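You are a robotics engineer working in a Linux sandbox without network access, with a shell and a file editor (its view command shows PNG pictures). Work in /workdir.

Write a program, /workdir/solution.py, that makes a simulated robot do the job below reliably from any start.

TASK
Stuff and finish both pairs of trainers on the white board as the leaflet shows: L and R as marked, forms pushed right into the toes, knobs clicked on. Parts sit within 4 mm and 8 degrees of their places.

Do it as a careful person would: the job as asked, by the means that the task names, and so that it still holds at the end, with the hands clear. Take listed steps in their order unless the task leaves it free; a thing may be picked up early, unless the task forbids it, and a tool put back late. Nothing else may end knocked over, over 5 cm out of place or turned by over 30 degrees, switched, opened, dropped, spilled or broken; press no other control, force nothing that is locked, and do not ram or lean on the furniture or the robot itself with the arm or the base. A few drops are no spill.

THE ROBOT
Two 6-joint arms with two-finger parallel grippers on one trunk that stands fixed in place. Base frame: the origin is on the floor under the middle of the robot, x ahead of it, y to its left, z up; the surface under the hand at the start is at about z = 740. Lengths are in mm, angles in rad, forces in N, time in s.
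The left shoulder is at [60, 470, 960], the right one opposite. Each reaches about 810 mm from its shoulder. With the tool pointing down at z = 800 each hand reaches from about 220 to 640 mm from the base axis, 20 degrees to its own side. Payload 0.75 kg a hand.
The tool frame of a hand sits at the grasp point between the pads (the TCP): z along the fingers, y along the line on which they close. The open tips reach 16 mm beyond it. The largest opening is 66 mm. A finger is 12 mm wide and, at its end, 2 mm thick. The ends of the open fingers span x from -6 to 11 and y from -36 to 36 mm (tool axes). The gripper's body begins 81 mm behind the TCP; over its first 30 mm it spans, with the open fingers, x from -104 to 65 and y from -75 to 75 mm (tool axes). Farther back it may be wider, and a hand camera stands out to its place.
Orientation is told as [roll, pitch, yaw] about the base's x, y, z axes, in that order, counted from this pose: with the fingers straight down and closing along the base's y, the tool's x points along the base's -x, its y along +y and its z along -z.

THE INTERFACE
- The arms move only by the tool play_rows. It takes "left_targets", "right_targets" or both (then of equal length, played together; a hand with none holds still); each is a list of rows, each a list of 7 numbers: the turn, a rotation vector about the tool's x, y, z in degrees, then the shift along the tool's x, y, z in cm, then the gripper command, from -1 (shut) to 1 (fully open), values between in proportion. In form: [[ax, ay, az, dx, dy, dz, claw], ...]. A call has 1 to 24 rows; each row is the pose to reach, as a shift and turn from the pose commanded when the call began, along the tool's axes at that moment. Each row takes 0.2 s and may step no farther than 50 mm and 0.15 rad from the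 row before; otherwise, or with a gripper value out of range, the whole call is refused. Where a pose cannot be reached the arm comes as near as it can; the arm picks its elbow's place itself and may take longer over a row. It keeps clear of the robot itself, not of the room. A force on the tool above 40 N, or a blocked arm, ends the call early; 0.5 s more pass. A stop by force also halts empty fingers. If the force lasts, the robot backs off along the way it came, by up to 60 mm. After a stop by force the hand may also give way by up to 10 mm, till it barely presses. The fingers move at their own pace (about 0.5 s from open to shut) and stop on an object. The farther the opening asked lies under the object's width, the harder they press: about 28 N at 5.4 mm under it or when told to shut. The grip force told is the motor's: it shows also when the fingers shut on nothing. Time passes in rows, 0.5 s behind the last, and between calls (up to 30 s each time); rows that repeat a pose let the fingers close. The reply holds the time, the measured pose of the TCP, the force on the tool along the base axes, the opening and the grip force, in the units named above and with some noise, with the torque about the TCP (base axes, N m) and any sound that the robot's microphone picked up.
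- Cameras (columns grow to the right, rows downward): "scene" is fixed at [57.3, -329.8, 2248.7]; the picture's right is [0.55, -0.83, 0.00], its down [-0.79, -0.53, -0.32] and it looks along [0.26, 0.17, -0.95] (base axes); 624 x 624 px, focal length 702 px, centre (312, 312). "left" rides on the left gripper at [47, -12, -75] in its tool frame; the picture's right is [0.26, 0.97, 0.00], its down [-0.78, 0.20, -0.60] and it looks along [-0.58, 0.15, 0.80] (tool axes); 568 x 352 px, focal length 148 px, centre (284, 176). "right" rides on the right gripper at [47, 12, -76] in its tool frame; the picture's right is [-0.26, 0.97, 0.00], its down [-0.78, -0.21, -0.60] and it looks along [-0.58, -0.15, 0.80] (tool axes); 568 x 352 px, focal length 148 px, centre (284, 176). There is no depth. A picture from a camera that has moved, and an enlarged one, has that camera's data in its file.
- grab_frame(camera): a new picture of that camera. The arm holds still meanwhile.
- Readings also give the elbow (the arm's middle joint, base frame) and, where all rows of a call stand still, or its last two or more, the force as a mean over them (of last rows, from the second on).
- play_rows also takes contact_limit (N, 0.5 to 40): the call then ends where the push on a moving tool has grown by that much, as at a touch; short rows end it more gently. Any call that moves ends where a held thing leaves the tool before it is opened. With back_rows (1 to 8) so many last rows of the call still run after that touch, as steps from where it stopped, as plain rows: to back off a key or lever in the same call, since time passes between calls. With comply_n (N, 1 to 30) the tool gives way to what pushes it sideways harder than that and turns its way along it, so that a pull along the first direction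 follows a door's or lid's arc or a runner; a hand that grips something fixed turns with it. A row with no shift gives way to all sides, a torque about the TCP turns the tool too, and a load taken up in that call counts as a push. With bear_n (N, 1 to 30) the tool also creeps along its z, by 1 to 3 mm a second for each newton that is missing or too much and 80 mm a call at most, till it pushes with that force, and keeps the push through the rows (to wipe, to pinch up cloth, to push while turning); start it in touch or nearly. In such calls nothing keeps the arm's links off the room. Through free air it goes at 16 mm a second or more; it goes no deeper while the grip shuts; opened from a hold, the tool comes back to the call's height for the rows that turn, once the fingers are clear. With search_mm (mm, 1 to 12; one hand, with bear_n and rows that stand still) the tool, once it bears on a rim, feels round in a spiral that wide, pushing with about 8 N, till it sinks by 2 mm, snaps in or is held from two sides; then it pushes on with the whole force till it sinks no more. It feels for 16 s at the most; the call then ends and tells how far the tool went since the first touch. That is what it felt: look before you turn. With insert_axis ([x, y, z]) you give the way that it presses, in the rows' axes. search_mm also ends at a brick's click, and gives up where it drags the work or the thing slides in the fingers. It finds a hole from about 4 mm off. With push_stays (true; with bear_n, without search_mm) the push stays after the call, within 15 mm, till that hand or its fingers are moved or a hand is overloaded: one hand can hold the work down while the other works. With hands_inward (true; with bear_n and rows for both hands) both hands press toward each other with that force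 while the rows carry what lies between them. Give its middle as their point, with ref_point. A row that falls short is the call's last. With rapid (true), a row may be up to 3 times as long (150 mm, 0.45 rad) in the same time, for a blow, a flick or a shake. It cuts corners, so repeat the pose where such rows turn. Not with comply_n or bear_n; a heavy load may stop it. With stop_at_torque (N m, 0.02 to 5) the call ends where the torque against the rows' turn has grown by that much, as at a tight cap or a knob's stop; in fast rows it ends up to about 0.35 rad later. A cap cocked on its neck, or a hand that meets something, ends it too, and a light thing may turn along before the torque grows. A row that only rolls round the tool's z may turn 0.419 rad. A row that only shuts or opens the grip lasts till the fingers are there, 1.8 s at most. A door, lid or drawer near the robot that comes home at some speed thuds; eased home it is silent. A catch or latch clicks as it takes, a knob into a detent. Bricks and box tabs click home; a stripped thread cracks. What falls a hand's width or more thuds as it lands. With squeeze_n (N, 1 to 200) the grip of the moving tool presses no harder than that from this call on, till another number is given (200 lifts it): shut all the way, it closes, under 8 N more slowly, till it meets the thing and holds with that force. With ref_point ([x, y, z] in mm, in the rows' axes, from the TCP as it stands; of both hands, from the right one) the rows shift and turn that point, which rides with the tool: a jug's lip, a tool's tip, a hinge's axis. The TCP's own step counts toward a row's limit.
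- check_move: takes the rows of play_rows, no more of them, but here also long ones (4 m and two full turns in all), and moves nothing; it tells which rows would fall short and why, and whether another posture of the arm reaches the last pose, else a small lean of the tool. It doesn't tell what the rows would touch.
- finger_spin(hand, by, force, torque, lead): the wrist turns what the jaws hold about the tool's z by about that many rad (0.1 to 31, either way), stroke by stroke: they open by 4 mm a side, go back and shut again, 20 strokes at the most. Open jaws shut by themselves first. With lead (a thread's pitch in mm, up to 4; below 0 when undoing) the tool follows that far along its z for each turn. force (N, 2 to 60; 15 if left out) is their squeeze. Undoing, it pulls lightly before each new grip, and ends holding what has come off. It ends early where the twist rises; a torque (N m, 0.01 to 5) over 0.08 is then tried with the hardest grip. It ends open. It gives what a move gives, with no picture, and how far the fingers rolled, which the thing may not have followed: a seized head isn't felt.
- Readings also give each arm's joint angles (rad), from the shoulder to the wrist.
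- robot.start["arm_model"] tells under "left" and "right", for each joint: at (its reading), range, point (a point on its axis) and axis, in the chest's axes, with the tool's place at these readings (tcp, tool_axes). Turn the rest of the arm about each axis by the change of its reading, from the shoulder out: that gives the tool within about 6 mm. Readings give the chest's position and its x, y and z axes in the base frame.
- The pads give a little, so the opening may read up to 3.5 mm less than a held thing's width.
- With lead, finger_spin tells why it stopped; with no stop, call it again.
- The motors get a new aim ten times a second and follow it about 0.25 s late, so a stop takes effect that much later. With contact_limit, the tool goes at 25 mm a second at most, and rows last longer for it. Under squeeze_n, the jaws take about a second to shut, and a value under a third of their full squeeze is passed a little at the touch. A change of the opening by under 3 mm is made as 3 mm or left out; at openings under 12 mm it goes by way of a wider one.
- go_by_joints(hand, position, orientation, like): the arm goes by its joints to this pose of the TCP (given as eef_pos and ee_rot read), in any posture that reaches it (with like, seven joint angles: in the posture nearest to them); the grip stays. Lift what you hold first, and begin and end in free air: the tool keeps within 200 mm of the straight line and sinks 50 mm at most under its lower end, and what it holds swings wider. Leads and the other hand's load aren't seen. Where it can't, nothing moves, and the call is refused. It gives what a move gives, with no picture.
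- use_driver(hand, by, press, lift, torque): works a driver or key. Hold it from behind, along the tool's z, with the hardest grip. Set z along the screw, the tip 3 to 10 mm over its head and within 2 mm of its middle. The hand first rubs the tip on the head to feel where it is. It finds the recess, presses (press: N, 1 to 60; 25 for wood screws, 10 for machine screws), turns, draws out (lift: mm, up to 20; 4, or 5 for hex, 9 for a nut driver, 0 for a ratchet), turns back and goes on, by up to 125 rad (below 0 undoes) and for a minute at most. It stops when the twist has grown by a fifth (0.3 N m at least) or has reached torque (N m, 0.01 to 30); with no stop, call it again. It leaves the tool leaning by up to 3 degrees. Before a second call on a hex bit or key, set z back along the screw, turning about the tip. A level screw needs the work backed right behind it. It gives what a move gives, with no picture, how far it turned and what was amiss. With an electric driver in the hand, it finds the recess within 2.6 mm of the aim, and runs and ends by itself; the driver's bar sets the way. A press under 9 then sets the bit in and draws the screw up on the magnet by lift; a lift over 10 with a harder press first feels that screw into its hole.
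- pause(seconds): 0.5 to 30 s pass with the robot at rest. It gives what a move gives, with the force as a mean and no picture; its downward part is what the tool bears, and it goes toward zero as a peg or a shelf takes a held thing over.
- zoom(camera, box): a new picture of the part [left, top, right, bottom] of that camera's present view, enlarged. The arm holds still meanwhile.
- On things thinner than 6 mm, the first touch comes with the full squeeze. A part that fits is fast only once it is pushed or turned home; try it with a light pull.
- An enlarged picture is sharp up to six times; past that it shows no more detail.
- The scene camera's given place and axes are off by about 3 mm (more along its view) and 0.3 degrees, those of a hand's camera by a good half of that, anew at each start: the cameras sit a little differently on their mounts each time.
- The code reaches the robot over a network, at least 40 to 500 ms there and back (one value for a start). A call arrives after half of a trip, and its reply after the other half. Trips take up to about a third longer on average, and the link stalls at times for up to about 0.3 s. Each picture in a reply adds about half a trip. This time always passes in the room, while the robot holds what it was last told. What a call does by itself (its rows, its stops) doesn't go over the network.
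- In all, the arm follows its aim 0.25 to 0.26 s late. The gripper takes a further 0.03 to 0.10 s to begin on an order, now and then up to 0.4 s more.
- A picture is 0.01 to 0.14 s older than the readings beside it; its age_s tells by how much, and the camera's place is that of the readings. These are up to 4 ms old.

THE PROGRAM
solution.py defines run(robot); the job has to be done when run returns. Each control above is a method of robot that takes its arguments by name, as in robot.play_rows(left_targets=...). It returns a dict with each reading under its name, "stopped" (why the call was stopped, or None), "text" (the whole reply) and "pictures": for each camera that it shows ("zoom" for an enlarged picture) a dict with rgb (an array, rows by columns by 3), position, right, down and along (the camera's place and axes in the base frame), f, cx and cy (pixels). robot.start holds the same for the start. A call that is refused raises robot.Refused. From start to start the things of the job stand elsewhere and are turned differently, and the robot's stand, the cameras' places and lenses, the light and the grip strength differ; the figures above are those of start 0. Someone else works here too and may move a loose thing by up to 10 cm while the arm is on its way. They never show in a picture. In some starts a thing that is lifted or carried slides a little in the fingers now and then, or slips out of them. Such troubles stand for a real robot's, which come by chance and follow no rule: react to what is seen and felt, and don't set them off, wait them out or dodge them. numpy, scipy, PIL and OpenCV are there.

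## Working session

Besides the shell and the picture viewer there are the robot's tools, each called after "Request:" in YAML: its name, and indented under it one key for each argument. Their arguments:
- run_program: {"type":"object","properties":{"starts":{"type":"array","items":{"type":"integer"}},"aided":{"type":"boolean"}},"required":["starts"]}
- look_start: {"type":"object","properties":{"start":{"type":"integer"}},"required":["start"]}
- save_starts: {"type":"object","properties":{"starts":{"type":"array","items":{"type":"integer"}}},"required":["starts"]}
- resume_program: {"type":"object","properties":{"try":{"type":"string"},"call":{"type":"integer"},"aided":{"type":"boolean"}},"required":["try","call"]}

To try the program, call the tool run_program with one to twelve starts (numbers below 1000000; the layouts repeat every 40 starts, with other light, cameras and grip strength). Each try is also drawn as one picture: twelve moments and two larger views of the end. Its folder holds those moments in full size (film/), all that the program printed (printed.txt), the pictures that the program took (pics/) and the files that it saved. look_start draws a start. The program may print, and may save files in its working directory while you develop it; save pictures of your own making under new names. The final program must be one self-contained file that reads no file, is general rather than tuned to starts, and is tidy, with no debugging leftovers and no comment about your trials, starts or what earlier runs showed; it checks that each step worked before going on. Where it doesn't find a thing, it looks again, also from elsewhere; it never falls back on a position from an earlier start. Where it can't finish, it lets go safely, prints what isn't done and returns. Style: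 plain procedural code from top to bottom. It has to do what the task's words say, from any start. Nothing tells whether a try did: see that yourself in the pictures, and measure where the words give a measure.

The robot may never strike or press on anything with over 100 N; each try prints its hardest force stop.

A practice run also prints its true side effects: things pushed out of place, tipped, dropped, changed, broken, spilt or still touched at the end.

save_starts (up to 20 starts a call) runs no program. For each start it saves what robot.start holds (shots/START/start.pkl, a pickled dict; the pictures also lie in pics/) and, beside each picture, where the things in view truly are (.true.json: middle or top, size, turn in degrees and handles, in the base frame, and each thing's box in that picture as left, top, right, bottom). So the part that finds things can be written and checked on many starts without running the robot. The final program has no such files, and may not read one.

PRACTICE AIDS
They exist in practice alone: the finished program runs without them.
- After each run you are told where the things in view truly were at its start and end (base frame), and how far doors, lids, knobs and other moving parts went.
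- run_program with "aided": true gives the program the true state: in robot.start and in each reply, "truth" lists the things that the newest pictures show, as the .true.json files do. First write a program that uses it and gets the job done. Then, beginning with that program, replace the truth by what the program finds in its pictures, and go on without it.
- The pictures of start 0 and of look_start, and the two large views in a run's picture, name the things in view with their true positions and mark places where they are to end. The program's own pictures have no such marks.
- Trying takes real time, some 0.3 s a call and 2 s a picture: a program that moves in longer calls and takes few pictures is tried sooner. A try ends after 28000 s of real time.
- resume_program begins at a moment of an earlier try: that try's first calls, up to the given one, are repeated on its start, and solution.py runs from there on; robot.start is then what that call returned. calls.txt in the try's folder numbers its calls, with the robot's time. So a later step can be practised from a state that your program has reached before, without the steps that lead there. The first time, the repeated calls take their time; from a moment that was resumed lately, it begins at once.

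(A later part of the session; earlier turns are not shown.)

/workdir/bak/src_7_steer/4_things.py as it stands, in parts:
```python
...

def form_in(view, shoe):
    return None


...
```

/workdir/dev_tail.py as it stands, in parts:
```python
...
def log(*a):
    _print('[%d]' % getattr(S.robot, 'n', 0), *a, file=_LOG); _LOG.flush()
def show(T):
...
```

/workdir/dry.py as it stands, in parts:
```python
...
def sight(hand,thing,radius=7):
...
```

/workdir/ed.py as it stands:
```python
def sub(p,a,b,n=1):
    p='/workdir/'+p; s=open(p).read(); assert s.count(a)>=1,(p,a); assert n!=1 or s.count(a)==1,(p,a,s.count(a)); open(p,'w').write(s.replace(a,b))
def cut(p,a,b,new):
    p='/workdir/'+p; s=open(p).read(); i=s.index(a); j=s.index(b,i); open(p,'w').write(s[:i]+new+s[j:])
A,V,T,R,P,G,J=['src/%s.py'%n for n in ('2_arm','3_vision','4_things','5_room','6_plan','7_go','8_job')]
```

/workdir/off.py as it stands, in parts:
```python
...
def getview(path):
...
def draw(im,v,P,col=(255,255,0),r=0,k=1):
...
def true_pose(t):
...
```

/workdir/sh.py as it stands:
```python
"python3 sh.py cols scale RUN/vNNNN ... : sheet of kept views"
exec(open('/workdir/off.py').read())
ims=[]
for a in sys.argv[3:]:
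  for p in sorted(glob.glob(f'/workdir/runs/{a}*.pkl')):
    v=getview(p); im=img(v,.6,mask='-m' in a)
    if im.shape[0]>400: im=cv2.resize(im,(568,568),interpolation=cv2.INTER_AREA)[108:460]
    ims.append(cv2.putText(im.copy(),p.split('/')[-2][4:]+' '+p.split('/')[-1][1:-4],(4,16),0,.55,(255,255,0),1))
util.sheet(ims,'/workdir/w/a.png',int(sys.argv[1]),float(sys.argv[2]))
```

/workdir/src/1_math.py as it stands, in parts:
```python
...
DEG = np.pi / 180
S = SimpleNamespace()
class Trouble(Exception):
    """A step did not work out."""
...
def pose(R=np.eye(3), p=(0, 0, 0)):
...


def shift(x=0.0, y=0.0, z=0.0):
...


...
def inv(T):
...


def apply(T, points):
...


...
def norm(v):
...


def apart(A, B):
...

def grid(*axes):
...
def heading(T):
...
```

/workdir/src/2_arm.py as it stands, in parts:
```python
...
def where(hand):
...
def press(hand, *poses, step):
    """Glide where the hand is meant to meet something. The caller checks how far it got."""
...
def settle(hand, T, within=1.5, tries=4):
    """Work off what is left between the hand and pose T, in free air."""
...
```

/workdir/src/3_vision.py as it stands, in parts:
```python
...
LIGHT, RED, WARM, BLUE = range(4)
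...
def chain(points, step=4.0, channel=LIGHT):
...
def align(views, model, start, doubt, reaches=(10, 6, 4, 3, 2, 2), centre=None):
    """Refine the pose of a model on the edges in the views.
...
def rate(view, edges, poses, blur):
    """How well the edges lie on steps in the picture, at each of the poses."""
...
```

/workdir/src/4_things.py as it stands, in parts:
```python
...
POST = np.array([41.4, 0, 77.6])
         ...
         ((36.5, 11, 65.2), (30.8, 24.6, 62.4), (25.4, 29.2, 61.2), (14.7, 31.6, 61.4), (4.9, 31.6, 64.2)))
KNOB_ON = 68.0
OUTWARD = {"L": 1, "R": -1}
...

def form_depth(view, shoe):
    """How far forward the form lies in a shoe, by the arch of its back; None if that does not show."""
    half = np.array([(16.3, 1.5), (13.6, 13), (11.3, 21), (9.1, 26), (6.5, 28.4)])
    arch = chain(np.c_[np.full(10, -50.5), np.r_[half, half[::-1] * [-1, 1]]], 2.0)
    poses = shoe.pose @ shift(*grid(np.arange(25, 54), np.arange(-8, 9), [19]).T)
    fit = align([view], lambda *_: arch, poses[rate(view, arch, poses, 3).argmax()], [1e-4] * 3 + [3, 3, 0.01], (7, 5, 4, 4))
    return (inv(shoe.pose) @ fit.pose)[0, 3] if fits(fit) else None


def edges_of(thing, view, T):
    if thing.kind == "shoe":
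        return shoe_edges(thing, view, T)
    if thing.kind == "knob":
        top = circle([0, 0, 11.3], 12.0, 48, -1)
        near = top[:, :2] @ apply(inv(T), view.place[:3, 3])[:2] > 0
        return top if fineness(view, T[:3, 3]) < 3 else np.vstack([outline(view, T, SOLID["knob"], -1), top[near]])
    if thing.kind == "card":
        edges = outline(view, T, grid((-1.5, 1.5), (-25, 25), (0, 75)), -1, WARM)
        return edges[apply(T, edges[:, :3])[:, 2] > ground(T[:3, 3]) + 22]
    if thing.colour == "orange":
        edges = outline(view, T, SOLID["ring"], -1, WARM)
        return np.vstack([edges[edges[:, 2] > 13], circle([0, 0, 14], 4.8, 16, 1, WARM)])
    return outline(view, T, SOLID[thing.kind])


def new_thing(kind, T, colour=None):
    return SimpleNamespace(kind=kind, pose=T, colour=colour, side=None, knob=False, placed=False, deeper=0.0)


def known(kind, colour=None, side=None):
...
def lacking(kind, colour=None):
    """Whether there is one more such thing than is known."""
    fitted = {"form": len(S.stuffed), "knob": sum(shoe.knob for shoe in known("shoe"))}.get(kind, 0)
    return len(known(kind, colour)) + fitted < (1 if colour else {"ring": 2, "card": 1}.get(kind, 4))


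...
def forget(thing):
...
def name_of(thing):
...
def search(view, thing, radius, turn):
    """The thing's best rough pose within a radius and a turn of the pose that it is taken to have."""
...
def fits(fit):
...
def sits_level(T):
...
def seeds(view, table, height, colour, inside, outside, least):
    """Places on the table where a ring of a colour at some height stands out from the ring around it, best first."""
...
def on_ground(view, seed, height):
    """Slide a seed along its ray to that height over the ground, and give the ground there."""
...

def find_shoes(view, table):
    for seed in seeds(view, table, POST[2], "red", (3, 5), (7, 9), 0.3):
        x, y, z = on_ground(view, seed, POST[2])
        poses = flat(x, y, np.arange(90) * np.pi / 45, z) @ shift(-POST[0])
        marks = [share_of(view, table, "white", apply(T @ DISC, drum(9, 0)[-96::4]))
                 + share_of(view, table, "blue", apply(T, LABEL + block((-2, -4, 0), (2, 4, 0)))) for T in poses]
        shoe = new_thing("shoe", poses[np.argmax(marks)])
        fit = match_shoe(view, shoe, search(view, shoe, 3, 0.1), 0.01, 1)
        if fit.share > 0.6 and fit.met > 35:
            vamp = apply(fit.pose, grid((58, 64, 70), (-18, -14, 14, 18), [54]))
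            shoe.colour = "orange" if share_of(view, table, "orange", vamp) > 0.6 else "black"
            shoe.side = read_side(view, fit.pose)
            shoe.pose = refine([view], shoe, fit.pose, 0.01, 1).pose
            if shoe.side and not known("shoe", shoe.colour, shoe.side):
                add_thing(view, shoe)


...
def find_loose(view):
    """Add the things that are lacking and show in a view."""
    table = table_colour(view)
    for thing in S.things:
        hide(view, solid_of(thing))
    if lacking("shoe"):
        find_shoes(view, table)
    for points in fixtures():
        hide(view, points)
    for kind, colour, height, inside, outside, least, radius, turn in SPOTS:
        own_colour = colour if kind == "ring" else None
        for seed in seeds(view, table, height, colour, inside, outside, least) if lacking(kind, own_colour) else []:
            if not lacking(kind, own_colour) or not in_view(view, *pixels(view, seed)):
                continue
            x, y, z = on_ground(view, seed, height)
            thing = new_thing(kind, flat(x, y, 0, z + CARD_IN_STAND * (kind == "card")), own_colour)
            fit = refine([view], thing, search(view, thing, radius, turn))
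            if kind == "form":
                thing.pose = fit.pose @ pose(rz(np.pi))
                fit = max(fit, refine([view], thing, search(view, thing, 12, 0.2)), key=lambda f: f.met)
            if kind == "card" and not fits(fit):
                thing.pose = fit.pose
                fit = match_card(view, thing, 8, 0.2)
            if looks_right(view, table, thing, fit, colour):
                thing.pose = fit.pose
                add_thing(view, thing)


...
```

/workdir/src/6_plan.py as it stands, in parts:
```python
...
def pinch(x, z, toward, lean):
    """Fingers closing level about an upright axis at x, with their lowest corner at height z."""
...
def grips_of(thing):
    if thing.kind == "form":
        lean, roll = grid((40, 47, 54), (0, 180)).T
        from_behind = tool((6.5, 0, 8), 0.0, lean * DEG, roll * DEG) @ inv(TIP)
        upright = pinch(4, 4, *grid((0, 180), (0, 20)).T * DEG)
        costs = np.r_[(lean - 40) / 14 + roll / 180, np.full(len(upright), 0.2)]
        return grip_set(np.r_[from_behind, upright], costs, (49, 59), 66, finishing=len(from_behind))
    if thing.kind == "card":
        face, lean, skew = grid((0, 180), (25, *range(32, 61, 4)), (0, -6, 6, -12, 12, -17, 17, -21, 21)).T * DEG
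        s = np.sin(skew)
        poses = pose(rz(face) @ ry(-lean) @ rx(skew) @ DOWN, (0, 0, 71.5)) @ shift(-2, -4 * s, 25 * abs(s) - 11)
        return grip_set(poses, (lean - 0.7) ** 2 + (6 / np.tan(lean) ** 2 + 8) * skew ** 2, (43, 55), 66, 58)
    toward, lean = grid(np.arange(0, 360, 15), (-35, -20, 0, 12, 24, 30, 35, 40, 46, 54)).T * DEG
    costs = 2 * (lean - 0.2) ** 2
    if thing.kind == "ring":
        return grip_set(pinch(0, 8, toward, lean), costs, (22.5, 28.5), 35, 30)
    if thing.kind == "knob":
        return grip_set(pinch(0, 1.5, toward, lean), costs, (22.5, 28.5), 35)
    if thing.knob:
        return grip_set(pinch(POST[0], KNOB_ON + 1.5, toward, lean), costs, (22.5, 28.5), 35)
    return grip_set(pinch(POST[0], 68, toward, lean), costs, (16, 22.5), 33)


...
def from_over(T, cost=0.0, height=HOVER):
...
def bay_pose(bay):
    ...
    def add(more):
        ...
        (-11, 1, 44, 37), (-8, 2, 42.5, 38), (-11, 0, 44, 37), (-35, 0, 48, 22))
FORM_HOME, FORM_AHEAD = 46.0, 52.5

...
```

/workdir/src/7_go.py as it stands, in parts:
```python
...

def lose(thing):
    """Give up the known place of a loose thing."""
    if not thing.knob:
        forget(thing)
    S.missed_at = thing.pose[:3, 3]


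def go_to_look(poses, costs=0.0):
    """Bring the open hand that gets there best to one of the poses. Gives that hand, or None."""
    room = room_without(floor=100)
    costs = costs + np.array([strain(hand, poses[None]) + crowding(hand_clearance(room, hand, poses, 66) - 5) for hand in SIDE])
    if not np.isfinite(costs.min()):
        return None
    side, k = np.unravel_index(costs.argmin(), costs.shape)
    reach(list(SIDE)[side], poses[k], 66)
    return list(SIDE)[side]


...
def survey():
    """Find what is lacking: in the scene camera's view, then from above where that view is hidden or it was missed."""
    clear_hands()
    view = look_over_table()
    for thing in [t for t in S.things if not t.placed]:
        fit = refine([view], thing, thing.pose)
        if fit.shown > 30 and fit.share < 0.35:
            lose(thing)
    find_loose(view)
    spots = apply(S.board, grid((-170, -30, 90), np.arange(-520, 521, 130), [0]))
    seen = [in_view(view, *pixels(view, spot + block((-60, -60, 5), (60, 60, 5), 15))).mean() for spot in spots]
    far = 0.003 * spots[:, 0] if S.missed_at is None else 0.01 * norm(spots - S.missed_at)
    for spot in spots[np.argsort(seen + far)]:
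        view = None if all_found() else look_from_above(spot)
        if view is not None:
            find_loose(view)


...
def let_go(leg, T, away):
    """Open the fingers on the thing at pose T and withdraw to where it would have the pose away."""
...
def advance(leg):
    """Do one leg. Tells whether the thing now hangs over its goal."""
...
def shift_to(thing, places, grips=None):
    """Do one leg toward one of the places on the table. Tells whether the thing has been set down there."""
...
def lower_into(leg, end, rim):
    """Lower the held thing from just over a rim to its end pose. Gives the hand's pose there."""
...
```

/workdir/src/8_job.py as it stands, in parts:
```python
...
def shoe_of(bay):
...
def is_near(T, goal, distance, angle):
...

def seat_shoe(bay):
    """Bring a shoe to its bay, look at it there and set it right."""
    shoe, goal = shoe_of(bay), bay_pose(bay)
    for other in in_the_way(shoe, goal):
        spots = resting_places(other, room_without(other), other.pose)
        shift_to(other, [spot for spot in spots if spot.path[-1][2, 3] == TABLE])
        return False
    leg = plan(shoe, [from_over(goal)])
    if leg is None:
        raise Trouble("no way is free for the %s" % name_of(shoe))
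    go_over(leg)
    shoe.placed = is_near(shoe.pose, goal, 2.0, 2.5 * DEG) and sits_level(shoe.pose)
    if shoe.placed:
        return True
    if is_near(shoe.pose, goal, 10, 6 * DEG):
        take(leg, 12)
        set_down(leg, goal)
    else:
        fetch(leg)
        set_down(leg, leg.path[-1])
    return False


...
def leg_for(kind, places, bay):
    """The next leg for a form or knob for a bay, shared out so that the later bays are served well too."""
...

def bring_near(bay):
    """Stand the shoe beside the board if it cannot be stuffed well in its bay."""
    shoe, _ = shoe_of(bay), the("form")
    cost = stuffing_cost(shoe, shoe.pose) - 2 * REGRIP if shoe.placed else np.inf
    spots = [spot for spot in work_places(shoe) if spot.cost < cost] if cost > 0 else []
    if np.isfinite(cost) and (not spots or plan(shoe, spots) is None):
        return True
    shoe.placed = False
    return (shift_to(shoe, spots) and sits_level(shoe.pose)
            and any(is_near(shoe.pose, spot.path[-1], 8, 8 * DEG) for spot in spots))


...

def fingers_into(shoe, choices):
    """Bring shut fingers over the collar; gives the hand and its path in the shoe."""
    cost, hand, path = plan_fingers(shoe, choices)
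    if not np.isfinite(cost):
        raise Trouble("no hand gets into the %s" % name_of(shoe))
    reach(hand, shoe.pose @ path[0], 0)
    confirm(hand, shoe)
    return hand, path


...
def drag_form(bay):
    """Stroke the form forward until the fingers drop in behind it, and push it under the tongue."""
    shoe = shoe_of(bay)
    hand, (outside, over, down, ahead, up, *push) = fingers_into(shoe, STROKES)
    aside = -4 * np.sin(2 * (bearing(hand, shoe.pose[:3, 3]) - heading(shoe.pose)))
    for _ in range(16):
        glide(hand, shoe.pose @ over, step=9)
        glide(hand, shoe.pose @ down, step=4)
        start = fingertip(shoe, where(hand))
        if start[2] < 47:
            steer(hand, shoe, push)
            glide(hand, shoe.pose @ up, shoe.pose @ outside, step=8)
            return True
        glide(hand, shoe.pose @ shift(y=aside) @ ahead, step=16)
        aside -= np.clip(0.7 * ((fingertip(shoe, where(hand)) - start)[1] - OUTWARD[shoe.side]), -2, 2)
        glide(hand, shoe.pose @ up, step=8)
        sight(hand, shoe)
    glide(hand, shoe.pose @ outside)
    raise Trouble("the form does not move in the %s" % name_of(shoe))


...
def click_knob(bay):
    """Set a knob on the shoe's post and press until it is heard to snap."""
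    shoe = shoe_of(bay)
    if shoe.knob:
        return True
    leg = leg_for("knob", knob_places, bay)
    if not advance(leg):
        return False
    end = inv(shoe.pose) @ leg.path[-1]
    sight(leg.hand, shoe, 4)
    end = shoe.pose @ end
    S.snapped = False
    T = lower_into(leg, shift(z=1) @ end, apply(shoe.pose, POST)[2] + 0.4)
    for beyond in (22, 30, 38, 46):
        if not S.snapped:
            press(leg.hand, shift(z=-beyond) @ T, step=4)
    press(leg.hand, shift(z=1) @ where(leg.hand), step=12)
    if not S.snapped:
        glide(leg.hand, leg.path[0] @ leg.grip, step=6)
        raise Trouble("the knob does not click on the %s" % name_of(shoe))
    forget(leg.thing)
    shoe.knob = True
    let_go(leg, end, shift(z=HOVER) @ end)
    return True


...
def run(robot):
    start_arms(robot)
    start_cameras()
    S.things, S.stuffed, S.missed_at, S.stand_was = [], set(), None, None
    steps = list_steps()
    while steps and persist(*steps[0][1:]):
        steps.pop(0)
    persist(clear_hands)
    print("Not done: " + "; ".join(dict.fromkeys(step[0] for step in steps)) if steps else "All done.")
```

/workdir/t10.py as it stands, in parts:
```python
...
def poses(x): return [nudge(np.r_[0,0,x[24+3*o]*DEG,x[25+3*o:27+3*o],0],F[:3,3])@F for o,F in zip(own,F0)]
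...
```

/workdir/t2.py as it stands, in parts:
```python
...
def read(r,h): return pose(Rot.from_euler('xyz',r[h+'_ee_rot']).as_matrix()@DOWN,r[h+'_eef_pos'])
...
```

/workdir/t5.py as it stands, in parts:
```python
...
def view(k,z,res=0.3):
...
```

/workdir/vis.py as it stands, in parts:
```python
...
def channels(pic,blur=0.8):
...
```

```bash
cd /workdir; python3 - <<'E'
exec(open('/workdir/ed.py').read())
sub(T,'KNOB_ON = 68.0','KNOB_ON = 69.2')
sub(P,'pinch(POST[0], KNOB_ON + 1.5, toward, lean)','pinch(POST[0], KNOB_ON + 0.5, toward, lean)')
sub(J,'lower_into(leg, shift(z=1) @ end, apply','lower_into(leg, end, apply')
# knobbed shoes can be found again
cut(T,'def find_shoes(view, table):','        x, y, z = on_ground(view, seed, POST[2])','''def find_shoes(view, table, knob):
    """Add the shoes that show in a view, by the red top of the post or by the knob on it."""
    spot = ("white", (0, 10), (15, 18), 0.25) if knob else ("red", (3, 5), (7, 9), 0.3)
    for seed in seeds(view, table, POST[2], *spot):
''')
sub(T,'shoe = new_thing("shoe", poses[np.argmax(marks)])','shoe = new_thing("shoe", poses[np.argmax(marks)], knob=knob)')
sub(T,'''def new_thing(kind, T, colour=None):
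    return SimpleNamespace(kind=kind, pose=T, colour=colour, side=None, knob=False,''','''def new_thing(kind, T, colour=None, knob=False):
    return SimpleNamespace(kind=kind, pose=T, colour=colour, side=None, knob=knob,''')
sub(T,'''    if lacking("shoe"):
        find_shoes(view, table)
''','''    for knob in (False, True):
        if lacking("shoe") and (S.knobbed or not knob):
            find_shoes(view, table, knob)
''')
sub(T,'''{"form": len(S.stuffed), "knob": sum(shoe.knob for shoe in known("shoe"))}''','''{"form": len(S.stuffed), "knob": len(S.knobbed)}''')
cut(G,'def lose(thing):','def go_to_look','''def lose(thing):
    """Give up the known place of a thing."""
    forget(thing)
    S.missed_at = thing.pose[:3, 3]


''')
sub(G,'for thing in [t for t in S.things if not t.placed]:','for thing in [t for t in S.things if t.kind == "shoe" or not t.placed]:')
sub(J,'''    shoe = shoe_of(bay)
    if shoe.knob:
        return True
''','''    shoe = shoe_of(bay)
    if bay in S.knobbed:
        return True
    if not steady(bay):
        return False
''')
sub(J,'''    shoe.knob = True
''','''    S.knobbed.add(bay)
    shoe.knob = True
''')
sub(J,"S.things, S.stuffed, S.missed_at, S.stand_was = [], set(), None, None","S.things, S.stuffed, S.knobbed, S.stands, S.missed_at, S.stand_was = [], set(), set(), {}, None, None")
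E
grep -n "placed" src/*.py
```

```text
src/4_things.py:111:    return SimpleNamespace(kind=kind, pose=T, colour=colour, side=None, knob=knob, placed=False, deeper=0.0)
src/5_room.py:55:    placed = apply_each(poses, points).astype(np.float32)
src/5_room.py:56:    over = (placed[..., 2] + np.float32(lift))[..., None] - room[cells_of(placed)]
src/7_go.py:90:    for thing in [t for t in S.things if t.kind == "shoe" or not t.placed]:
src/8_job.py:26:    return [other for other in S.things if other is not thing and not other.placed and other.kind != "card"
src/8_job.py:41:    shoe.placed = is_near(shoe.pose, goal, 2.0, 2.5 * DEG) and sits_level(shoe.pose)
src/8_job.py:42:    if shoe.placed:
src/8_job.py:79:    cost = stuffing_cost(shoe, shoe.pose) - 2 * REGRIP if shoe.placed else np.inf
src/8_job.py:83:    shoe.placed = False
src/8_job.py:216:    ring.placed = apart(ring.pose, rest) < 6
src/8_job.py:217:    if not ring.placed:
src/8_job.py:223:    return ring.placed
src/8_job.py:279:    card.placed = not in_stand(card) and in_slot[2, 3] < 4 and in_slot[2, 2] > np.cos(7.5 * DEG)
src/8_job.py:280:    if not card.placed:
src/8_job.py:282:    return card.placed
```

```bash
cd /workdir; cat > t91.py <<'E'
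import re,glob,sys,numpy as np
rows=[]
for d in sorted(sum([glob.glob('runs/%s_*'%a) for a in sys.argv[1:]],[])):
    x=None
    for l in open(d+'/log.txt'):
        m=re.search(r'RESULT seen (\S+).*shoe \((\S+) (\S+).*form \[\s*(\S+)\s+(\S+)',l)
        if m: seen,x,work=m.group(1),float(m.group(4)),abs(float(m.group(3)))>250
        m=re.search(r'pushed \w+ .* (\S+),\S+,(\S+) (\S+),\S+,\S+$',l)
        if m and x is not None: rows.append((x,float(m.group(3)),float(seen) if seen!='None' else np.nan,work)); x=None
r=np.array(rows); r=r[r[:,0]>40]
for w in (0,1):
    q=r[r[:,3]==w]; d=q[:,0]-q[:,1]; s=q[:,2]-q[:,0]
    print('work' if w else 'bay',len(q),'x %.1f+-%.1f'%(q[:,0].mean(),q[:,0].std()),'tip %.1f+-%.1f'%(q[:,1].mean(),q[:,1].std()),'ahead %.1f+-%.1f'%(d.mean(),d.std()),'seen-true %.1f+-%.1f'%(np.nanmean(s),np.nanstd(s)),'unseen',np.isnan(s).sum(),'corr %.2f'%np.corrcoef(q[:,0],q[:,1])[0,1])
E
python3 t91.py 066 067; python3 sh.py 3 0.7 $(ls runs/066_start{46,52,54}/v*_arch.pkl | sed -n '3,5p;9,11p' | sed 's/runs\///; s/_arch.pkl//')
```

```text
bay 67 x 47.0+-1.0 tip -7.6+-1.3 ahead 54.6+-1.3 seen-true 0.4+-0.5 unseen 3 corr 0.44
work 17 x 47.1+-0.7 tip -8.1+-1.2 ahead 55.2+-0.9 seen-true nan+-nan unseen 17 corr 0.59/workdir/t91.py:13: RuntimeWarning: Mean of empty slice
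  print('work' if w else 'bay',len(q),'x %.1f+-%.1f'%(q[:,0].mean(),q[:,0].std()),'tip %.1f+-%.1f'%(q[:,1].mean(),q[:,1].std()),'ahead %.1f+-%.1f'%(d.mean(),d.std()),'seen-true %.1f+-%.1f'%(np.nanmean(s),np.nanstd(s)),'unseen',np.isnan(s).sum(),'corr %.2f'%np.corrcoef(q[:,0],q[:,1])[0,1])
numpy/lib/_nanfunctions_impl.py:2015: RuntimeWarning: Degrees of freedom <= 0 for slice.
  var = nanvar(a, axis=axis, dtype=dtype, out=out, ddof=ddof,
```

View /workdir/w/a.png

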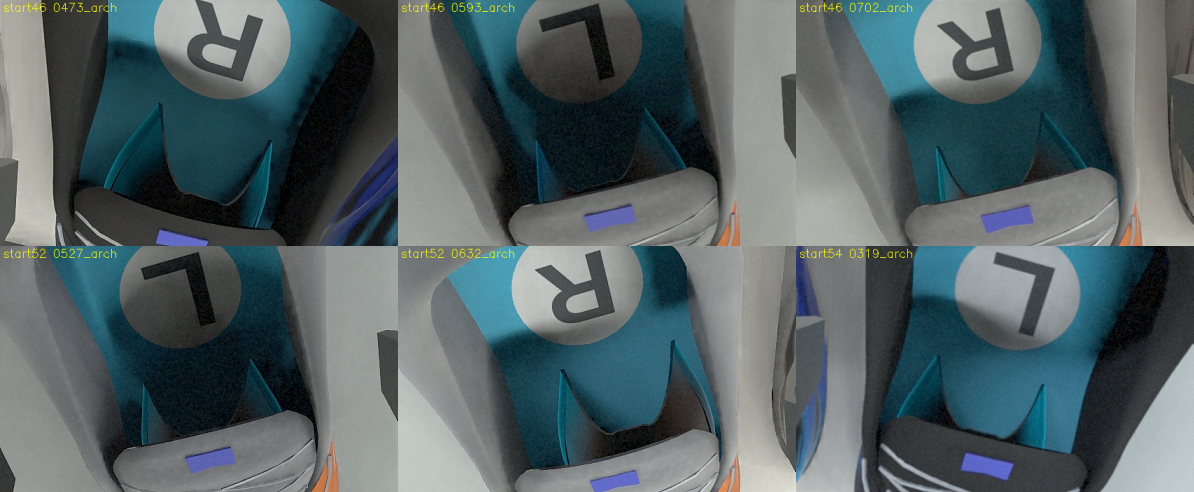

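```bash
cd /workdir; cat > t92.py <<'E'
exec(open('/workdir/off.py').read())
def fd(view, shoe, mode):
    half = np.array([(16.3, 1.5), (13.6, 13), (11.3, 21), (9.1, 26), (6.5, 28.4)])
    arch = chain(np.c_[np.full(10, -50.5), np.r_[half, half[::-1] * [-1, 1]]], 2.0)
    r,g,b=np.moveaxis(cv2.GaussianBlur(view.rgb,(0,0),mode[0]),2,0)
    view.channels[LIGHT]=mode[1]*np.log(g+b+10) if mode[2]==0 else mode[1]*np.log((g+b+10)/(r+10)); view.blurred={}
    poses = shoe.pose @ shift(*grid(np.arange(25, 54), np.arange(-8, 9), [19]).T)
    fit = align([view], lambda *_: arch, poses[rate(view, arch, poses, 3).argmax()], [1e-4] * 3 + [3, 3, 0.01], (7, 5, 4, 4))
    return fit,(inv(shoe.pose) @ fit.pose)[:2, 3]
vs=[]
for p in sorted(glob.glob('runs/06[67]_start*/v*_arch.pkl')):
    v=getview(p); s=v.thing
    tr=lambda n,p: min([t for t in v.truth if t['name'].endswith(n)],key=lambda t:norm(np.array(t['centre'])-p))
    F=shift(y=-0.7*OUTWARD[s.side])@inv(true_pose(tr('trainer',s.pose[:3,3])))@true_pose(tr('form',apply(s.pose,[45,0,35])))
    v.rear=apply(F,[-50.5,0,0])[:2]+[50.5,0]; v.name=p[5:22]; vs.append(v)
for mode in ((1.5,60,0),(2,100,0),(1.5,60,1),(2,100,1)):
    r=[]
    for v in vs:
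        f,xy=fd(v,v.thing,mode); r.append((f.share,*(xy-v.rear),v.thing.pose[2,3]<745))
    r=np.array(r); ok=r[:,0]>0.55
    print(mode,'unseen',(~ok).sum(),'bay',r[ok&(r[:,3]==0)].mean(0),r[ok&(r[:,3]==0)].std(0),'work',r[ok&(r[:,3]==1)].mean(0),r[ok&(r[:,3]==1)].std(0),'bad',[(vs[i].name,r[i].round(1)) for i in np.flatnonzero(ok&(abs(r[:,1:3]).max(1)>2.5))])
E
python3 t92.py
```

```text
(1.5, 60, 0) unseen 22 bay [0.77 0.76 0.01 0.  ] [0.08 0.55 0.57 0.  ] work [ 0.58  0.59 -0.06  1.  ] [0. 0. 0. 0.] bad []
(2, 100, 0) unseen 24 bay [0.73 0.66 0.03 0.  ] [0.08 0.59 0.56 0.  ] work [0.56 0.82 0.11 1.  ] [0. 0. 0. 0.] bad []
(1.5, 60, 1) unseen 35 bay [ 0.66  0.01 -0.01  0.  ] [0.07 0.64 0.56 0.  ] work [0.64 0.03 0.93 1.  ] [0. 0. 0. 0.] bad [('066_start46/v0452', array([ 0.6, -2.6, -0.9,  0. ]))]
(2, 100, 1) unseen 48 bay [ 0.65 -0.14 -0.08  0.  ] [0.08 0.53 0.49 0.  ] work [nan nan nan nan] [nan nan nan nan] bad []/workdir/t92.py:21: RuntimeWarning: Mean of empty slice.
  print(mode,'unseen',(~ok).sum(),'bay',r[ok&(r[:,3]==0)].mean(0),r[ok&(r[:,3]==0)].std(0),'work',r[ok&(r[:,3]==1)].mean(0),r[ok&(r[:,3]==1)].std(0),'bad',[(vs[i].name,r[i].round(1)) for i in np.flatnonzero(ok&(abs(r[:,1:3]).max(1)>2.5))])
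numpy/_core/_methods.py:136: RuntimeWarning: invalid value encountered in divide
  ret = um.true_divide(
numpy/_core/_methods.py:222: RuntimeWarning: Degrees of freedom <= 0 for slice
  ret = _var(a, axis=axis, dtype=dtype, out=out, ddof=ddof,
numpy/_core/_methods.py:180: RuntimeWarning: invalid value encountered in divide
  arrmean = um.true_divide(arrmean, div, out=arrmean,
numpy/_core/_methods.py:211: RuntimeWarning: invalid value encountered in divide
  ret = um.true_divide(
```

```bash
cd /workdir; cat > t93.py <<'E'
exec(open('/workdir/t92.py').read().split("for mode in")[0])
ims=[]
W=[v for v in vs if v.thing.pose[2,3]<745]
for v in W[:16:3]+vs[:3]:
    im=np.clip(cv2.GaussianBlur(v.rgb,(0,0),1.2)*3,0,255).astype(np.uint8)
    half = np.array([(16.3, 1.5), (13.6, 13), (11.3, 21), (9.1, 26), (6.5, 28.4)])
    P=apply(v.thing.pose@shift(*v.rear,19),np.c_[np.full(10, -50.5), np.r_[half, half[::-1] * [-1, 1]]])
    draw(im,v,P,(255,255,0),1); ims.append(im[40:330,84:484])
cv2.imwrite('w/a.png',np.vstack([np.hstack(ims[i:i+3]) for i in (0,3,6)])[...,::-1])
E
python3 t93.py
```

```text
(no output)
```

View /workdir/w/a.png

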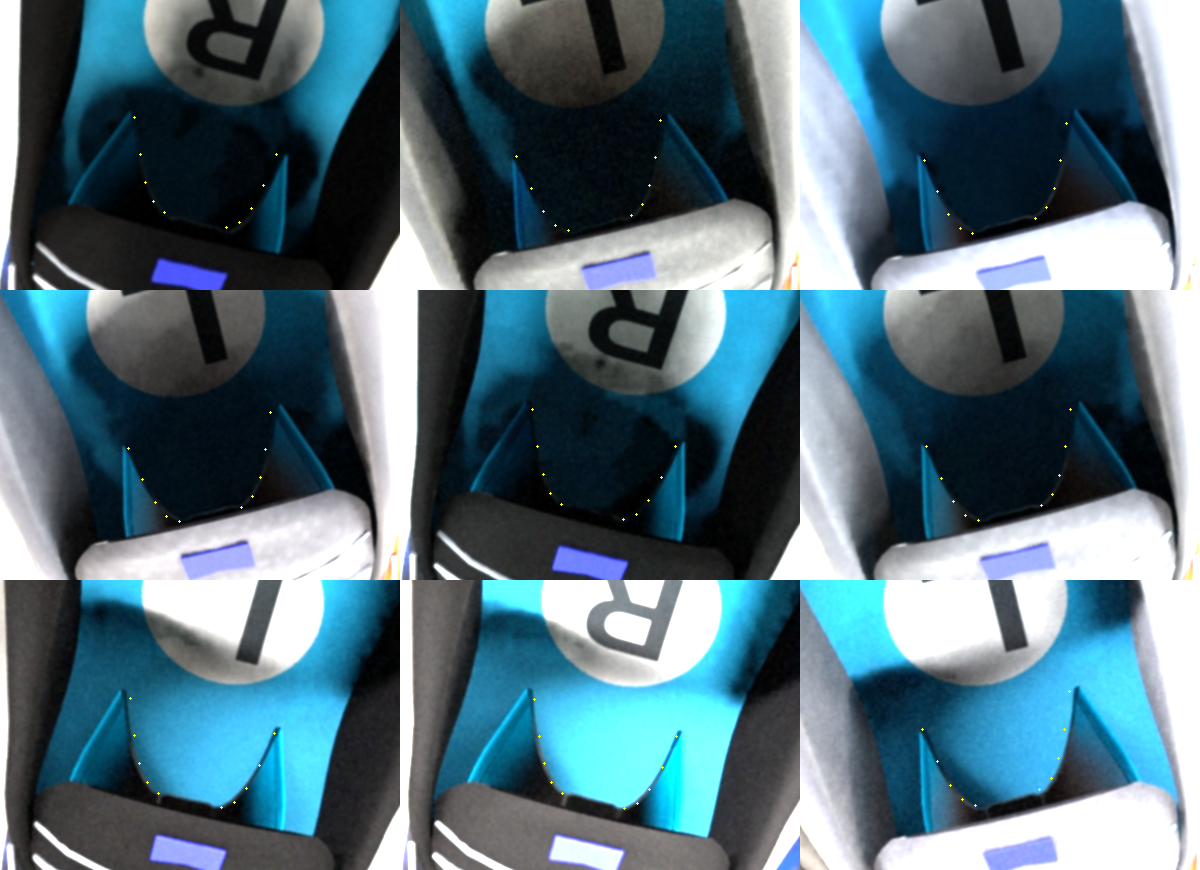

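```bash
cd /workdir; cat > t94.py <<'E'
exec(open('/workdir/t92.py').read().split("for mode in")[0].replace("v.name=","v.F=F; v.name="))
def prep(view,blur=1.2,gain=60):
    r,g,b=np.moveaxis(cv2.GaussianBlur(view.rgb,(0,0),blur),2,0)
    view.channels[LIGHT]=gain*np.log(g+b+10); view.blurred={}
def fd(view, shoe, z, dw, x0=-50.5):
    half = np.array([(16.3, 1.5), (13.6, 13), (11.3, 21), (9.1, 26), (6.5, 28.4)])
    arch = chain(np.c_[np.full(10, x0), np.r_[half, half[::-1] * [-1, 1]]], 2.0)
    side=np.array([(-50,17.9+dw,z),(-40,20.9+dw,z),(-32,23.2+dw,z)])
    skirts=np.vstack([chain(side[::-1]*[1,-1,1],2.0),chain(side,2.0)])*[1,1,1,SG,SG,SG,1]
    poses = shoe.pose @ shift(*grid(np.arange(25, 54), np.arange(-8, 9), [19]).T)
    found=[]
    for E in (np.vstack([arch,skirts]),np.vstack([arch[arch[:,2]<18]*[1,1,1,-1,-1,-1,1],skirts])):
        T=poses[rate(view, E, poses, 2).argmax()]
        found.append(align([view], lambda *_: E, T, [1e-4,1e-4,0.08,3, 3, 0.01], (9,7, 5, 4, 4),apply(T,[-50,0,0])))
    k=int(found[1].share>found[0].share); fit=found[k]
    return fit,inv(shoe.pose) @ fit.pose,k
for v in vs: prep(v)
for SG,z,dw in ((1,6,0),(-1,6,0),(1,3,0),(-1,3,0),(1,0,0),(-1,0,0)):
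    r=[]
    for v in vs:
        f,F,k=fd(v,v.thing,z,dw); r.append((f.share,*(F-v.F)[:2,3],(heading(F)-heading(v.F))/DEG,k,v.thing.pose[2,3]<745))
    r=np.array(r); ok=r[:,0]>0.55
    print(SG,z,dw,'unseen',(~ok).sum(),'bay',r[ok&(r[:,5]==0)].mean(0)[:5],r[ok&(r[:,5]==0)].std(0)[:4],'work',r[ok&(r[:,5]==1)].mean(0)[:5],r[ok&(r[:,5]==1)].std(0)[:4])
E
python3 -W ignore t94.py
```

```text
1 6 0 unseen 4 bay [0.73 0.75 0.61 1.18 0.16] [0.08 3.3  3.15 3.48] work [ 0.67 -1.26 -0.04 -0.43  1.  ] [0.07 2.5  1.57 1.2 ]
-1 6 0 unseen 15 bay [0.73 0.87 0.53 0.56 0.03] [0.06 1.   1.48 1.5 ] work [ 0.66 -1.68  0.57 -0.05  0.88] [0.07 4.37 1.8  1.94]
1 3 0 unseen 5 bay [0.73 0.93 0.45 0.65 0.23] [0.06 0.74 3.22 3.16] work [ 0.71 -0.35 -0.02 -0.07  0.86] [0.12 2.47 2.37 2.35]
-1 3 0 unseen 8 bay [0.7  0.89 0.24 0.29 0.03] [0.05 0.58 1.38 1.33] work [0.62 0.07 0.5  0.31 1.  ] [0.05 1.98 1.13 1.56]
1 0 0 unseen 2 bay [ 0.71  1.34 -0.42 -0.31  0.35] [0.06 1.38 3.05 2.99] work [ 0.69 -1.02 -0.17 -0.02  0.88] [0.12 2.74 2.46 2.94]
-1 0 0 unseen 1 bay [0.77 0.84 0.17 0.2  0.  ] [0.06 0.48 0.71 0.6 ] work [0.65 0.35 0.54 0.73 0.82] [0.08 1.5  1.1  1.19]
```

```bash
cd /workdir; cat > t95.py <<'E'
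exec(open('/workdir/t94.py').read().split("def fd(view, shoe, z")[0])
def fd(view, shoe, zmax, dw, x0, step):
    half = np.array([(17.2,0),(16.3, 3), (13.6, 13), (11.3, 21), (9.1, 26), (6.5, 28.4)])
    arch = chain(np.c_[np.full(12, x0), np.r_[half, half[::-1] * [-1, 1]]], 2.0)
    side=np.array([(x0,17.7+dw,0),(-40,20.9+dw,0),(-32,23.2+dw,0)])
    skirts=np.vstack([chain(side*[1,-1,1],step),chain(side[::-1],step)])
    poses = shoe.pose @ shift(*grid(np.arange(25, 54), np.arange(-8, 9), [19]).T)
    found=[]
    for E in (np.vstack([arch,skirts]),np.vstack([arch[arch[:,2]<zmax]*[1,1,1,-1,-1,-1,1],skirts])):
        T=poses[rate(view, E, poses, 2).argmax()]
        found.append(align([view], lambda *_: E, T, [1e-4,1e-4,0.08,3, 3, 0.01], (9,7, 5, 4, 4),apply(T,[-50,0,0])))
    k=int(found[1].share>found[0].share); fit=found[k]
    return fit,inv(shoe.pose) @ fit.pose,k
for v in vs: prep(v)
for a in ((18,0,-50.5,2),(14,0,-50.5,2),(24,0,-50.5,2),(18,0.5,-50.5,2),(18,-0.5,-50.5,2),(18,0,-50,2),(18,0,-50,1.3)):
    r=[]
    for v in vs:
        f,F,k=fd(v,v.thing,*a); r.append((f.share,*(F-v.F)[:2,3],(heading(F)-heading(v.F))/DEG,k,v.thing.pose[2,3]<745))
    r=np.array(r); ok=r[:,0]>0.55
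    print(a,'unseen',(~ok).sum(),'bay',r[ok&(r[:,5]==0)].mean(0)[:5],r[ok&(r[:,5]==0)].std(0)[:4],'work',r[ok&(r[:,5]==1)].mean(0)[:5],r[ok&(r[:,5]==1)].std(0)[:4])
print(r[r[:,5]==1].round(1))
E
python3 -W ignore t95.py
```

```text
(18, 0, -50.5, 2) unseen 4 bay [0.78 0.71 0.11 0.15 0.  ] [0.07 0.5  0.66 0.55] work [0.66 1.25 0.97 1.16 0.93] [0.06 1.03 1.12 1.13]
(14, 0, -50.5, 2) unseen 2 bay [0.78 0.81 0.16 0.2  0.04] [0.07 0.8  0.71 0.63] work [0.65 1.19 0.84 0.7  0.94] [0.04 1.02 1.36 1.62]
(24, 0, -50.5, 2) unseen 3 bay [0.78 0.71 0.11 0.15 0.  ] [0.07 0.5  0.66 0.55] work [0.7  0.72 1.03 1.27 0.87] [0.06 0.61 0.54 0.64]
(18, 0.5, -50.5, 2) unseen 4 bay [0.7  1.09 0.02 0.01 0.09] [0.07 0.78 0.86 0.86] work [0.76 2.34 0.73 0.72 0.94] [0.08 0.81 0.52 0.69]
(18, -0.5, -50.5, 2) unseen 12 bay [ 0.67  1.05 -0.17  0.05  0.02] [0.05 3.23 1.72 2.2 ] work [ 0.58  2.51 -0.8  -0.13  0.86] [0.04 1.31 4.4  3.86]
(18, 0, -50, 2) unseen 2 bay [0.78 0.32 0.08 0.1  0.  ] [0.06 0.5  0.62 0.47] work [0.7  0.92 1.01 1.16 0.88] [0.07 0.69 0.73 0.7 ]
(18, 0, -50, 1.3) unseen 2 bay [0.8  0.33 0.04 0.06 0.  ] [0.06 0.5  0.6  0.45] work [0.73 0.63 0.85 0.97 0.94] [0.06 0.64 0.52 0.48]
[[ 0.6  1.1  0.5 -0.2  1.   1. ]
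 [ 0.6  0.2 -0.1  0.2  0.   1. ]
 [ 0.7  1.2  0.3  1.   1.   1. ]
 [ 0.7  1.5  0.9  1.2  1.   1. ]
 [ 0.8  0.8  1.1  1.2  1.   1. ]
 [ 0.7  0.8  1.6  1.7  1.   1. ]
 [ 0.7 -0.6  0.6  0.2  1.   1. ]
 [ 0.7  1.1  1.2  1.2  1.   1. ]
 [ 0.7  0.7 -0.1  0.7  1.   1. ]
 [ 0.8  0.7  1.3  1.5  1.   1. ]
 [ 0.8 -0.3  1.7  1.2  1.   1. ]
 [ 0.8  1.4  0.6  1.1  1.   1. ]
 [ 0.7  0.2  0.7  1.1  1.   1. ]
 [ 0.6  0.6  1.2  0.9  1.   1. ]
 [ 0.8 -0.7  0.4  0.7  1.   1. ]
 [ 0.8  1.1  1.3  1.3  1.   1. ]
 [ 0.7  0.8  1.3  1.4  1.   1. ]]
```

```bash
cd /workdir; python3 - <<'E'
exec(open('/workdir/ed.py').read())
cut(T,'def form_depth(view, shoe):','def edges_of','''def form_edges():
    """The arch of a form's back and its skirts, as they show against a lit insole and against a shaded one."""
    half = np.array([(17.2, 0), (16.3, 3), (13.6, 13), (11.3, 21), (9.1, 26), (6.5, 28.4)])
    arch = chain(np.c_[np.full(12, -49.7), np.r_[half, half[::-1] * [-1, 1]]], 2.0)
    side = np.array([(-49.7, 17.7, 0), (-40, 20.9, 0), (-32, 23.2, 0)])
    skirts = np.vstack([chain(side * [1, -1, 1], 1.3), chain(side[::-1], 1.3)])
    return np.vstack([arch, skirts]), np.vstack([arch[arch[:, 2] < 24] * [1, 1, 1, -1, -1, -1, 1], skirts])


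def form_in(view, shoe):
    """The form's pose in the toe of a shoe, seen from behind; None if it does not show."""
    view.channels[LIGHT] = 60 * np.log(cv2.GaussianBlur(view.rgb[..., 1:].sum(2), (0, 0), 1.2) + 10)
    poses, found = shoe.pose @ shift(*grid(np.arange(20, 54), np.arange(-8, 9), [19]).T), []
    for edges in form_edges():
        T = poses[rate(view, edges, poses, 2).argmax()]
        fit = align([view], lambda *_: edges, T, [1e-4, 1e-4, 0.08, 3, 3, 0.01], (9, 7, 5, 4, 4), apply(T, [-50, 0, 0]))
        found.append((rate(view, edges, fit.pose[None], 2)[0] * fits(fit), inv(shoe.pose) @ fit.pose))
    contrast, T = max(found, key=lambda f: f[0])
    return T if contrast > CONTRAST else None


''')
E
cat > t96.py <<'E'
exec(open('/workdir/t92.py').read().split("for mode in")[0].replace("v.name=","v.F=F; v.name="))
src=open('/workdir/'+'src/4_things.py').read(); a=src.index('def form_in'); exec(src[a:src.index('def edges_of')].replace('return T if contrast > CONTRAST else None','return T,contrast'))
r=[]
for v in vs:
    F,c=form_in(v,v.thing); s=new_thing('shoe',v.thing.pose@shift(-22)); _,c2=form_in(v,s)
    r.append((c,c2,*(F-v.F)[:2,3],(heading(F)-heading(v.F))/DEG,v.thing.pose[2,3]<745,v.F[0,3]))
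r=np.array(r); print(np.sort(r[:,0]).round(1)); print(np.sort(r[:,1]).round(1)); ok=r[:,0]>3
for w in (0,1): print(r[ok&(r[:,5]==w)].mean(0),r[ok&(r[:,5]==w)].std(0))
print(r[(abs(r[:,2:5]).max(1)>2)|~ok])
E
python3 -W ignore t96.py
```

```text
[ 0.   0.   8.9  9.7 10.  10.3 10.9 11.1 11.6 11.6 11.7 11.7 11.8 11.8 11.9 11.9 11.9 12.  12.  12.  12.2 12.3 12.4 12.5 12.5 12.6 12.6 12.6 12.7 12.7 13.2 13.3 13.4 13.6 13.7 14.  14.3 14.4 14.6
 15.  15.  15.1 15.1 15.1 15.3 15.5 15.7 15.8 15.9 16.  16.  16.1 16.2 16.3 16.3 16.4 16.4 16.7 16.8 16.8 16.9 17.  17.1 17.2 17.3 17.4 17.5 17.6 17.6 17.7 17.7 17.8 17.8 17.8 17.8 17.9 17.9 17.9
 18.  18.1 18.3 18.3 18.3 18.6 19. ]
[0. 0. 0. 0. 0. 0. 0. 0. 0. 0. 0. 0. 0. 0. 0. 0. 0. 0. 0. 0. 0. 0. 0. 0. 0. 0. 0. 0. 0. 0. 0. 0. 0. 0. 0. 0. 0. 0. 0. 0. 0. 0. 0. 0. 0. 0. 0. 0. 0. 0. 0. 0. 0. 0. 0. 0. 0. 0. 0. 0. 0. 0. 0. 0. 0. 0.
 0. 0. 0. 0. 0. 0. 0. 0. 0. 0. 0. 0. 0. 0. 0. 0. 0. 0. 0.]
[15.44  0.    0.46  0.02  0.22  0.   46.75] [2.47 0.   2.72 0.69 1.27 0.   2.63]
[12.03  0.    0.46  0.98  1.28  1.   47.14] [0.47 0.   0.67 0.44 0.24 0.   0.67]
[[  0.     0.   -11.52   5.33   1.35   1.    46.27]
 [ 12.6    0.     0.56   1.72   2.02   1.    47.88]
 [  9.65   0.    22.4   -2.7    9.97   0.    27.02]
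 [  0.     0.    -9.     4.75   2.12   1.    47.27]]
```

```bash
cd /workdir; python3 - <<'E'
exec(open('/workdir/ed.py').read())
sub(T,'return T if contrast > CONTRAST else None','return T if contrast > 0 else None')
sub(P,'FORM_HOME, FORM_AHEAD = 46.0, 52.5','FORM_HOME, FORM_AHEAD = 46.0, 54.5')
cut(J,'def seat_shoe(bay):','    for other in in_the_way','''def steady(bay):
    """Whether the shoe still stands firm where it is worked on. If not, it is brought back there."""
    shoe = shoe_of(bay)
    if is_near(shoe.pose, S.stands[bay], 16, 10 * DEG) and shoe.pose[2, 2] > np.cos(3 * DEG):
        return True
    shift_to(shoe, [from_over(S.stands[bay])])
    return False


def seat_shoe(bay):
    """Bring a shoe to its bay, look at it there and set it right."""
    shoe, goal = shoe_of(bay), bay_pose(bay)
    S.stands[bay] = goal
''')
cut(J,'''    shoe.placed = False
    return (shift_to(shoe, spots) and sits''','def fingers_into','''    shoe.placed = False
    arrived, S.stands[bay] = shift_to(shoe, spots), shoe.pose
    return arrived and sits_level(shoe.pose) and any(is_near(shoe.pose, spot.path[-1], 8, 8 * DEG) for spot in spots)


def put_form(bay):
    """Slip a form into the shoe, round end first."""
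    if bay in S.stuffed or not steady(bay):
        return bay in S.stuffed
    shoe, leg = shoe_of(bay), leg_for("form", form_places, bay)
    if not advance(leg):
        return False
    aim_anew(leg, shoe)
    path = leg.path @ leg.grip
    settle(leg.hand, path[0])
    press(leg.hand, *path[1:], step=5)
    if apart(where(leg.hand), path[-1]) > 8:
        press(leg.hand, *path[-2::-1], step=6)
        raise Trouble("the form jams in the %s" % name_of(shoe))
    forget(leg.thing)
    S.stuffed.add(bay)
    let_go(leg, leg.path[-1], leg.path[0])
    return True


''')
sub(J,'''def bring_near(bay):''','''def aim_anew(leg, shoe):
    """Look past the held thing at the shoe that it goes into, and correct its path."""
    path = inv(shoe.pose) @ leg.path
    sight(leg.hand, shoe, 4)
    leg.path = shoe.pose @ path


def bring_near(bay):''')
sub(J,'''    shoe = shoe_of(bay)
    if bay in S.knobbed:
        return True
    if not steady(bay):
        return False
    leg = leg_for("knob", knob_places, bay)
    if not advance(leg):
        return False
    end = inv(shoe.pose) @ leg.path[-1]
    sight(leg.hand, shoe, 4)
    end = shoe.pose @ end
    S.snapped = False
''','''    if bay in S.knobbed or not steady(bay):
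        return bay in S.knobbed
    shoe, leg = shoe_of(bay), leg_for("knob", knob_places, bay)
    if not advance(leg):
        return False
    aim_anew(leg, shoe)
    end, S.snapped = leg.path[-1], False
''')
E
sed -n '/^def fingers_into/,/^def hang_ring/p' src/8_job.py
```

```text
def fingers_into(shoe, choices):
    """Bring shut fingers over the collar; gives the hand and its path in the shoe."""
    cost, hand, path = plan_fingers(shoe, choices)
    if not np.isfinite(cost):
        raise Trouble("no hand gets into the %s" % name_of(shoe))
    reach(hand, shoe.pose @ path[0], 0)
    confirm(hand, shoe)
    return hand, path


def fingertip(shoe, T):
    return (inv(shoe.pose) @ T @ TIP)[:3, 3]


def steer(hand, shoe, path):
    """Follow poses in a shoe one by one, working off what the fingers drift aside."""
    aside = 0.0
    for T in path:
        glide(hand, shoe.pose @ shift(y=aside) @ T, step=3)
        aside = np.clip(aside + 0.7 * ((T @ TIP)[1, 3] - fingertip(shoe, where(hand))[1]), -2.5, 2.5)


def drag_form(bay):
    """Stroke the form forward until the fingers drop in behind it, and push it under the tongue."""
    shoe = shoe_of(bay)
    hand, (outside, over, down, ahead, up, *push) = fingers_into(shoe, STROKES)
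    aside = -4 * np.sin(2 * (bearing(hand, shoe.pose[:3, 3]) - heading(shoe.pose)))
    for _ in range(16):
        glide(hand, shoe.pose @ over, step=9)
        glide(hand, shoe.pose @ down, step=4)
        start = fingertip(shoe, where(hand))
        if start[2] < 47:
            steer(hand, shoe, push)
            glide(hand, shoe.pose @ up, shoe.pose @ outside, step=8)
            return True
        glide(hand, shoe.pose @ shift(y=aside) @ ahead, step=16)
        aside -= np.clip(0.7 * ((fingertip(shoe, where(hand)) - start)[1] - OUTWARD[shoe.side]), -2, 2)
        glide(hand, shoe.pose @ up, step=8)
        sight(hand, shoe)
    glide(hand, shoe.pose @ outside)
    raise Trouble("the form does not move in the %s" % name_of(shoe))


def look_into(shoe):
    """How deep the form is seen to lie from behind, or None."""
    turn, lean = grid((0, -12, 12), (15, 28)).T * DEG
    hand = go_to_look(shoe.pose @ pose(rz(turn)) @ tool((-60, 0, 120), 0.0, lean), 3 * abs(turn))
    if hand is None or not sight(hand, shoe):
        return None
    return form_depth(look(hand, box_corners(shoe.pose, (-25, -22, 15), (0, 22, 50))), shoe)


def push_form(bay):
    """Push the form right into the toe, and check how deep it got by the fingers and by sight."""
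    shoe = shoe_of(bay)
    hand, path = fingers_into(shoe, [PUSH])
    glide(hand, *shoe.pose @ path[1:3], step=6)
    if fingertip(shoe, where(hand))[2] > 47:
        glide(hand, shoe.pose @ path[0])
        drag_form(bay)
        return False
    glide(hand, shoe.pose @ path[3], step=4)
    sight(hand, shoe)
    glide(hand, *shoe.pose @ path[4:6], step=3)
    if fingertip(shoe, where(hand))[2] < 33:
        path[12] = shift(shoe.deeper) @ path[12]
        steer(hand, shoe, path[6:13])
    deepest = where(hand)
    glide(hand, *shoe.pose @ path[[13, 14, 0]], step=6)
    confirm(hand, shoe)
    felt, seen = fingertip(shoe, deepest)[0] + FORM_AHEAD, look_into(shoe)
    short = FORM_HOME - (felt if seen is None else seen)
    shoe.deeper = np.clip(shoe.deeper + min(short, 2.5), 0, 6)
    return short < 2


def click_knob(bay):
    """Set a knob on the shoe's post and press until it is heard to snap."""
    if bay in S.knobbed or not steady(bay):
        return bay in S.knobbed
    shoe, leg = shoe_of(bay), leg_for("knob", knob_places, bay)
    if not advance(leg):
        return False
    aim_anew(leg, shoe)
    end, S.snapped = leg.path[-1], False
    T = lower_into(leg, end, apply(shoe.pose, POST)[2] + 0.4)
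    for beyond in (22, 30, 38, 46):
        if not S.snapped:
            press(leg.hand, shift(z=-beyond) @ T, step=4)
    press(leg.hand, shift(z=1) @ where(leg.hand), step=12)
    if not S.snapped:
        glide(leg.hand, leg.path[0] @ leg.grip, step=6)
        raise Trouble("the knob does not click on the %s" % name_of(shoe))
    forget(leg.thing)
    S.knobbed.add(bay)
    shoe.knob = True
    let_go(leg, end, shift(z=HOVER) @ end)
    return True


def hang_ring(colour):
```

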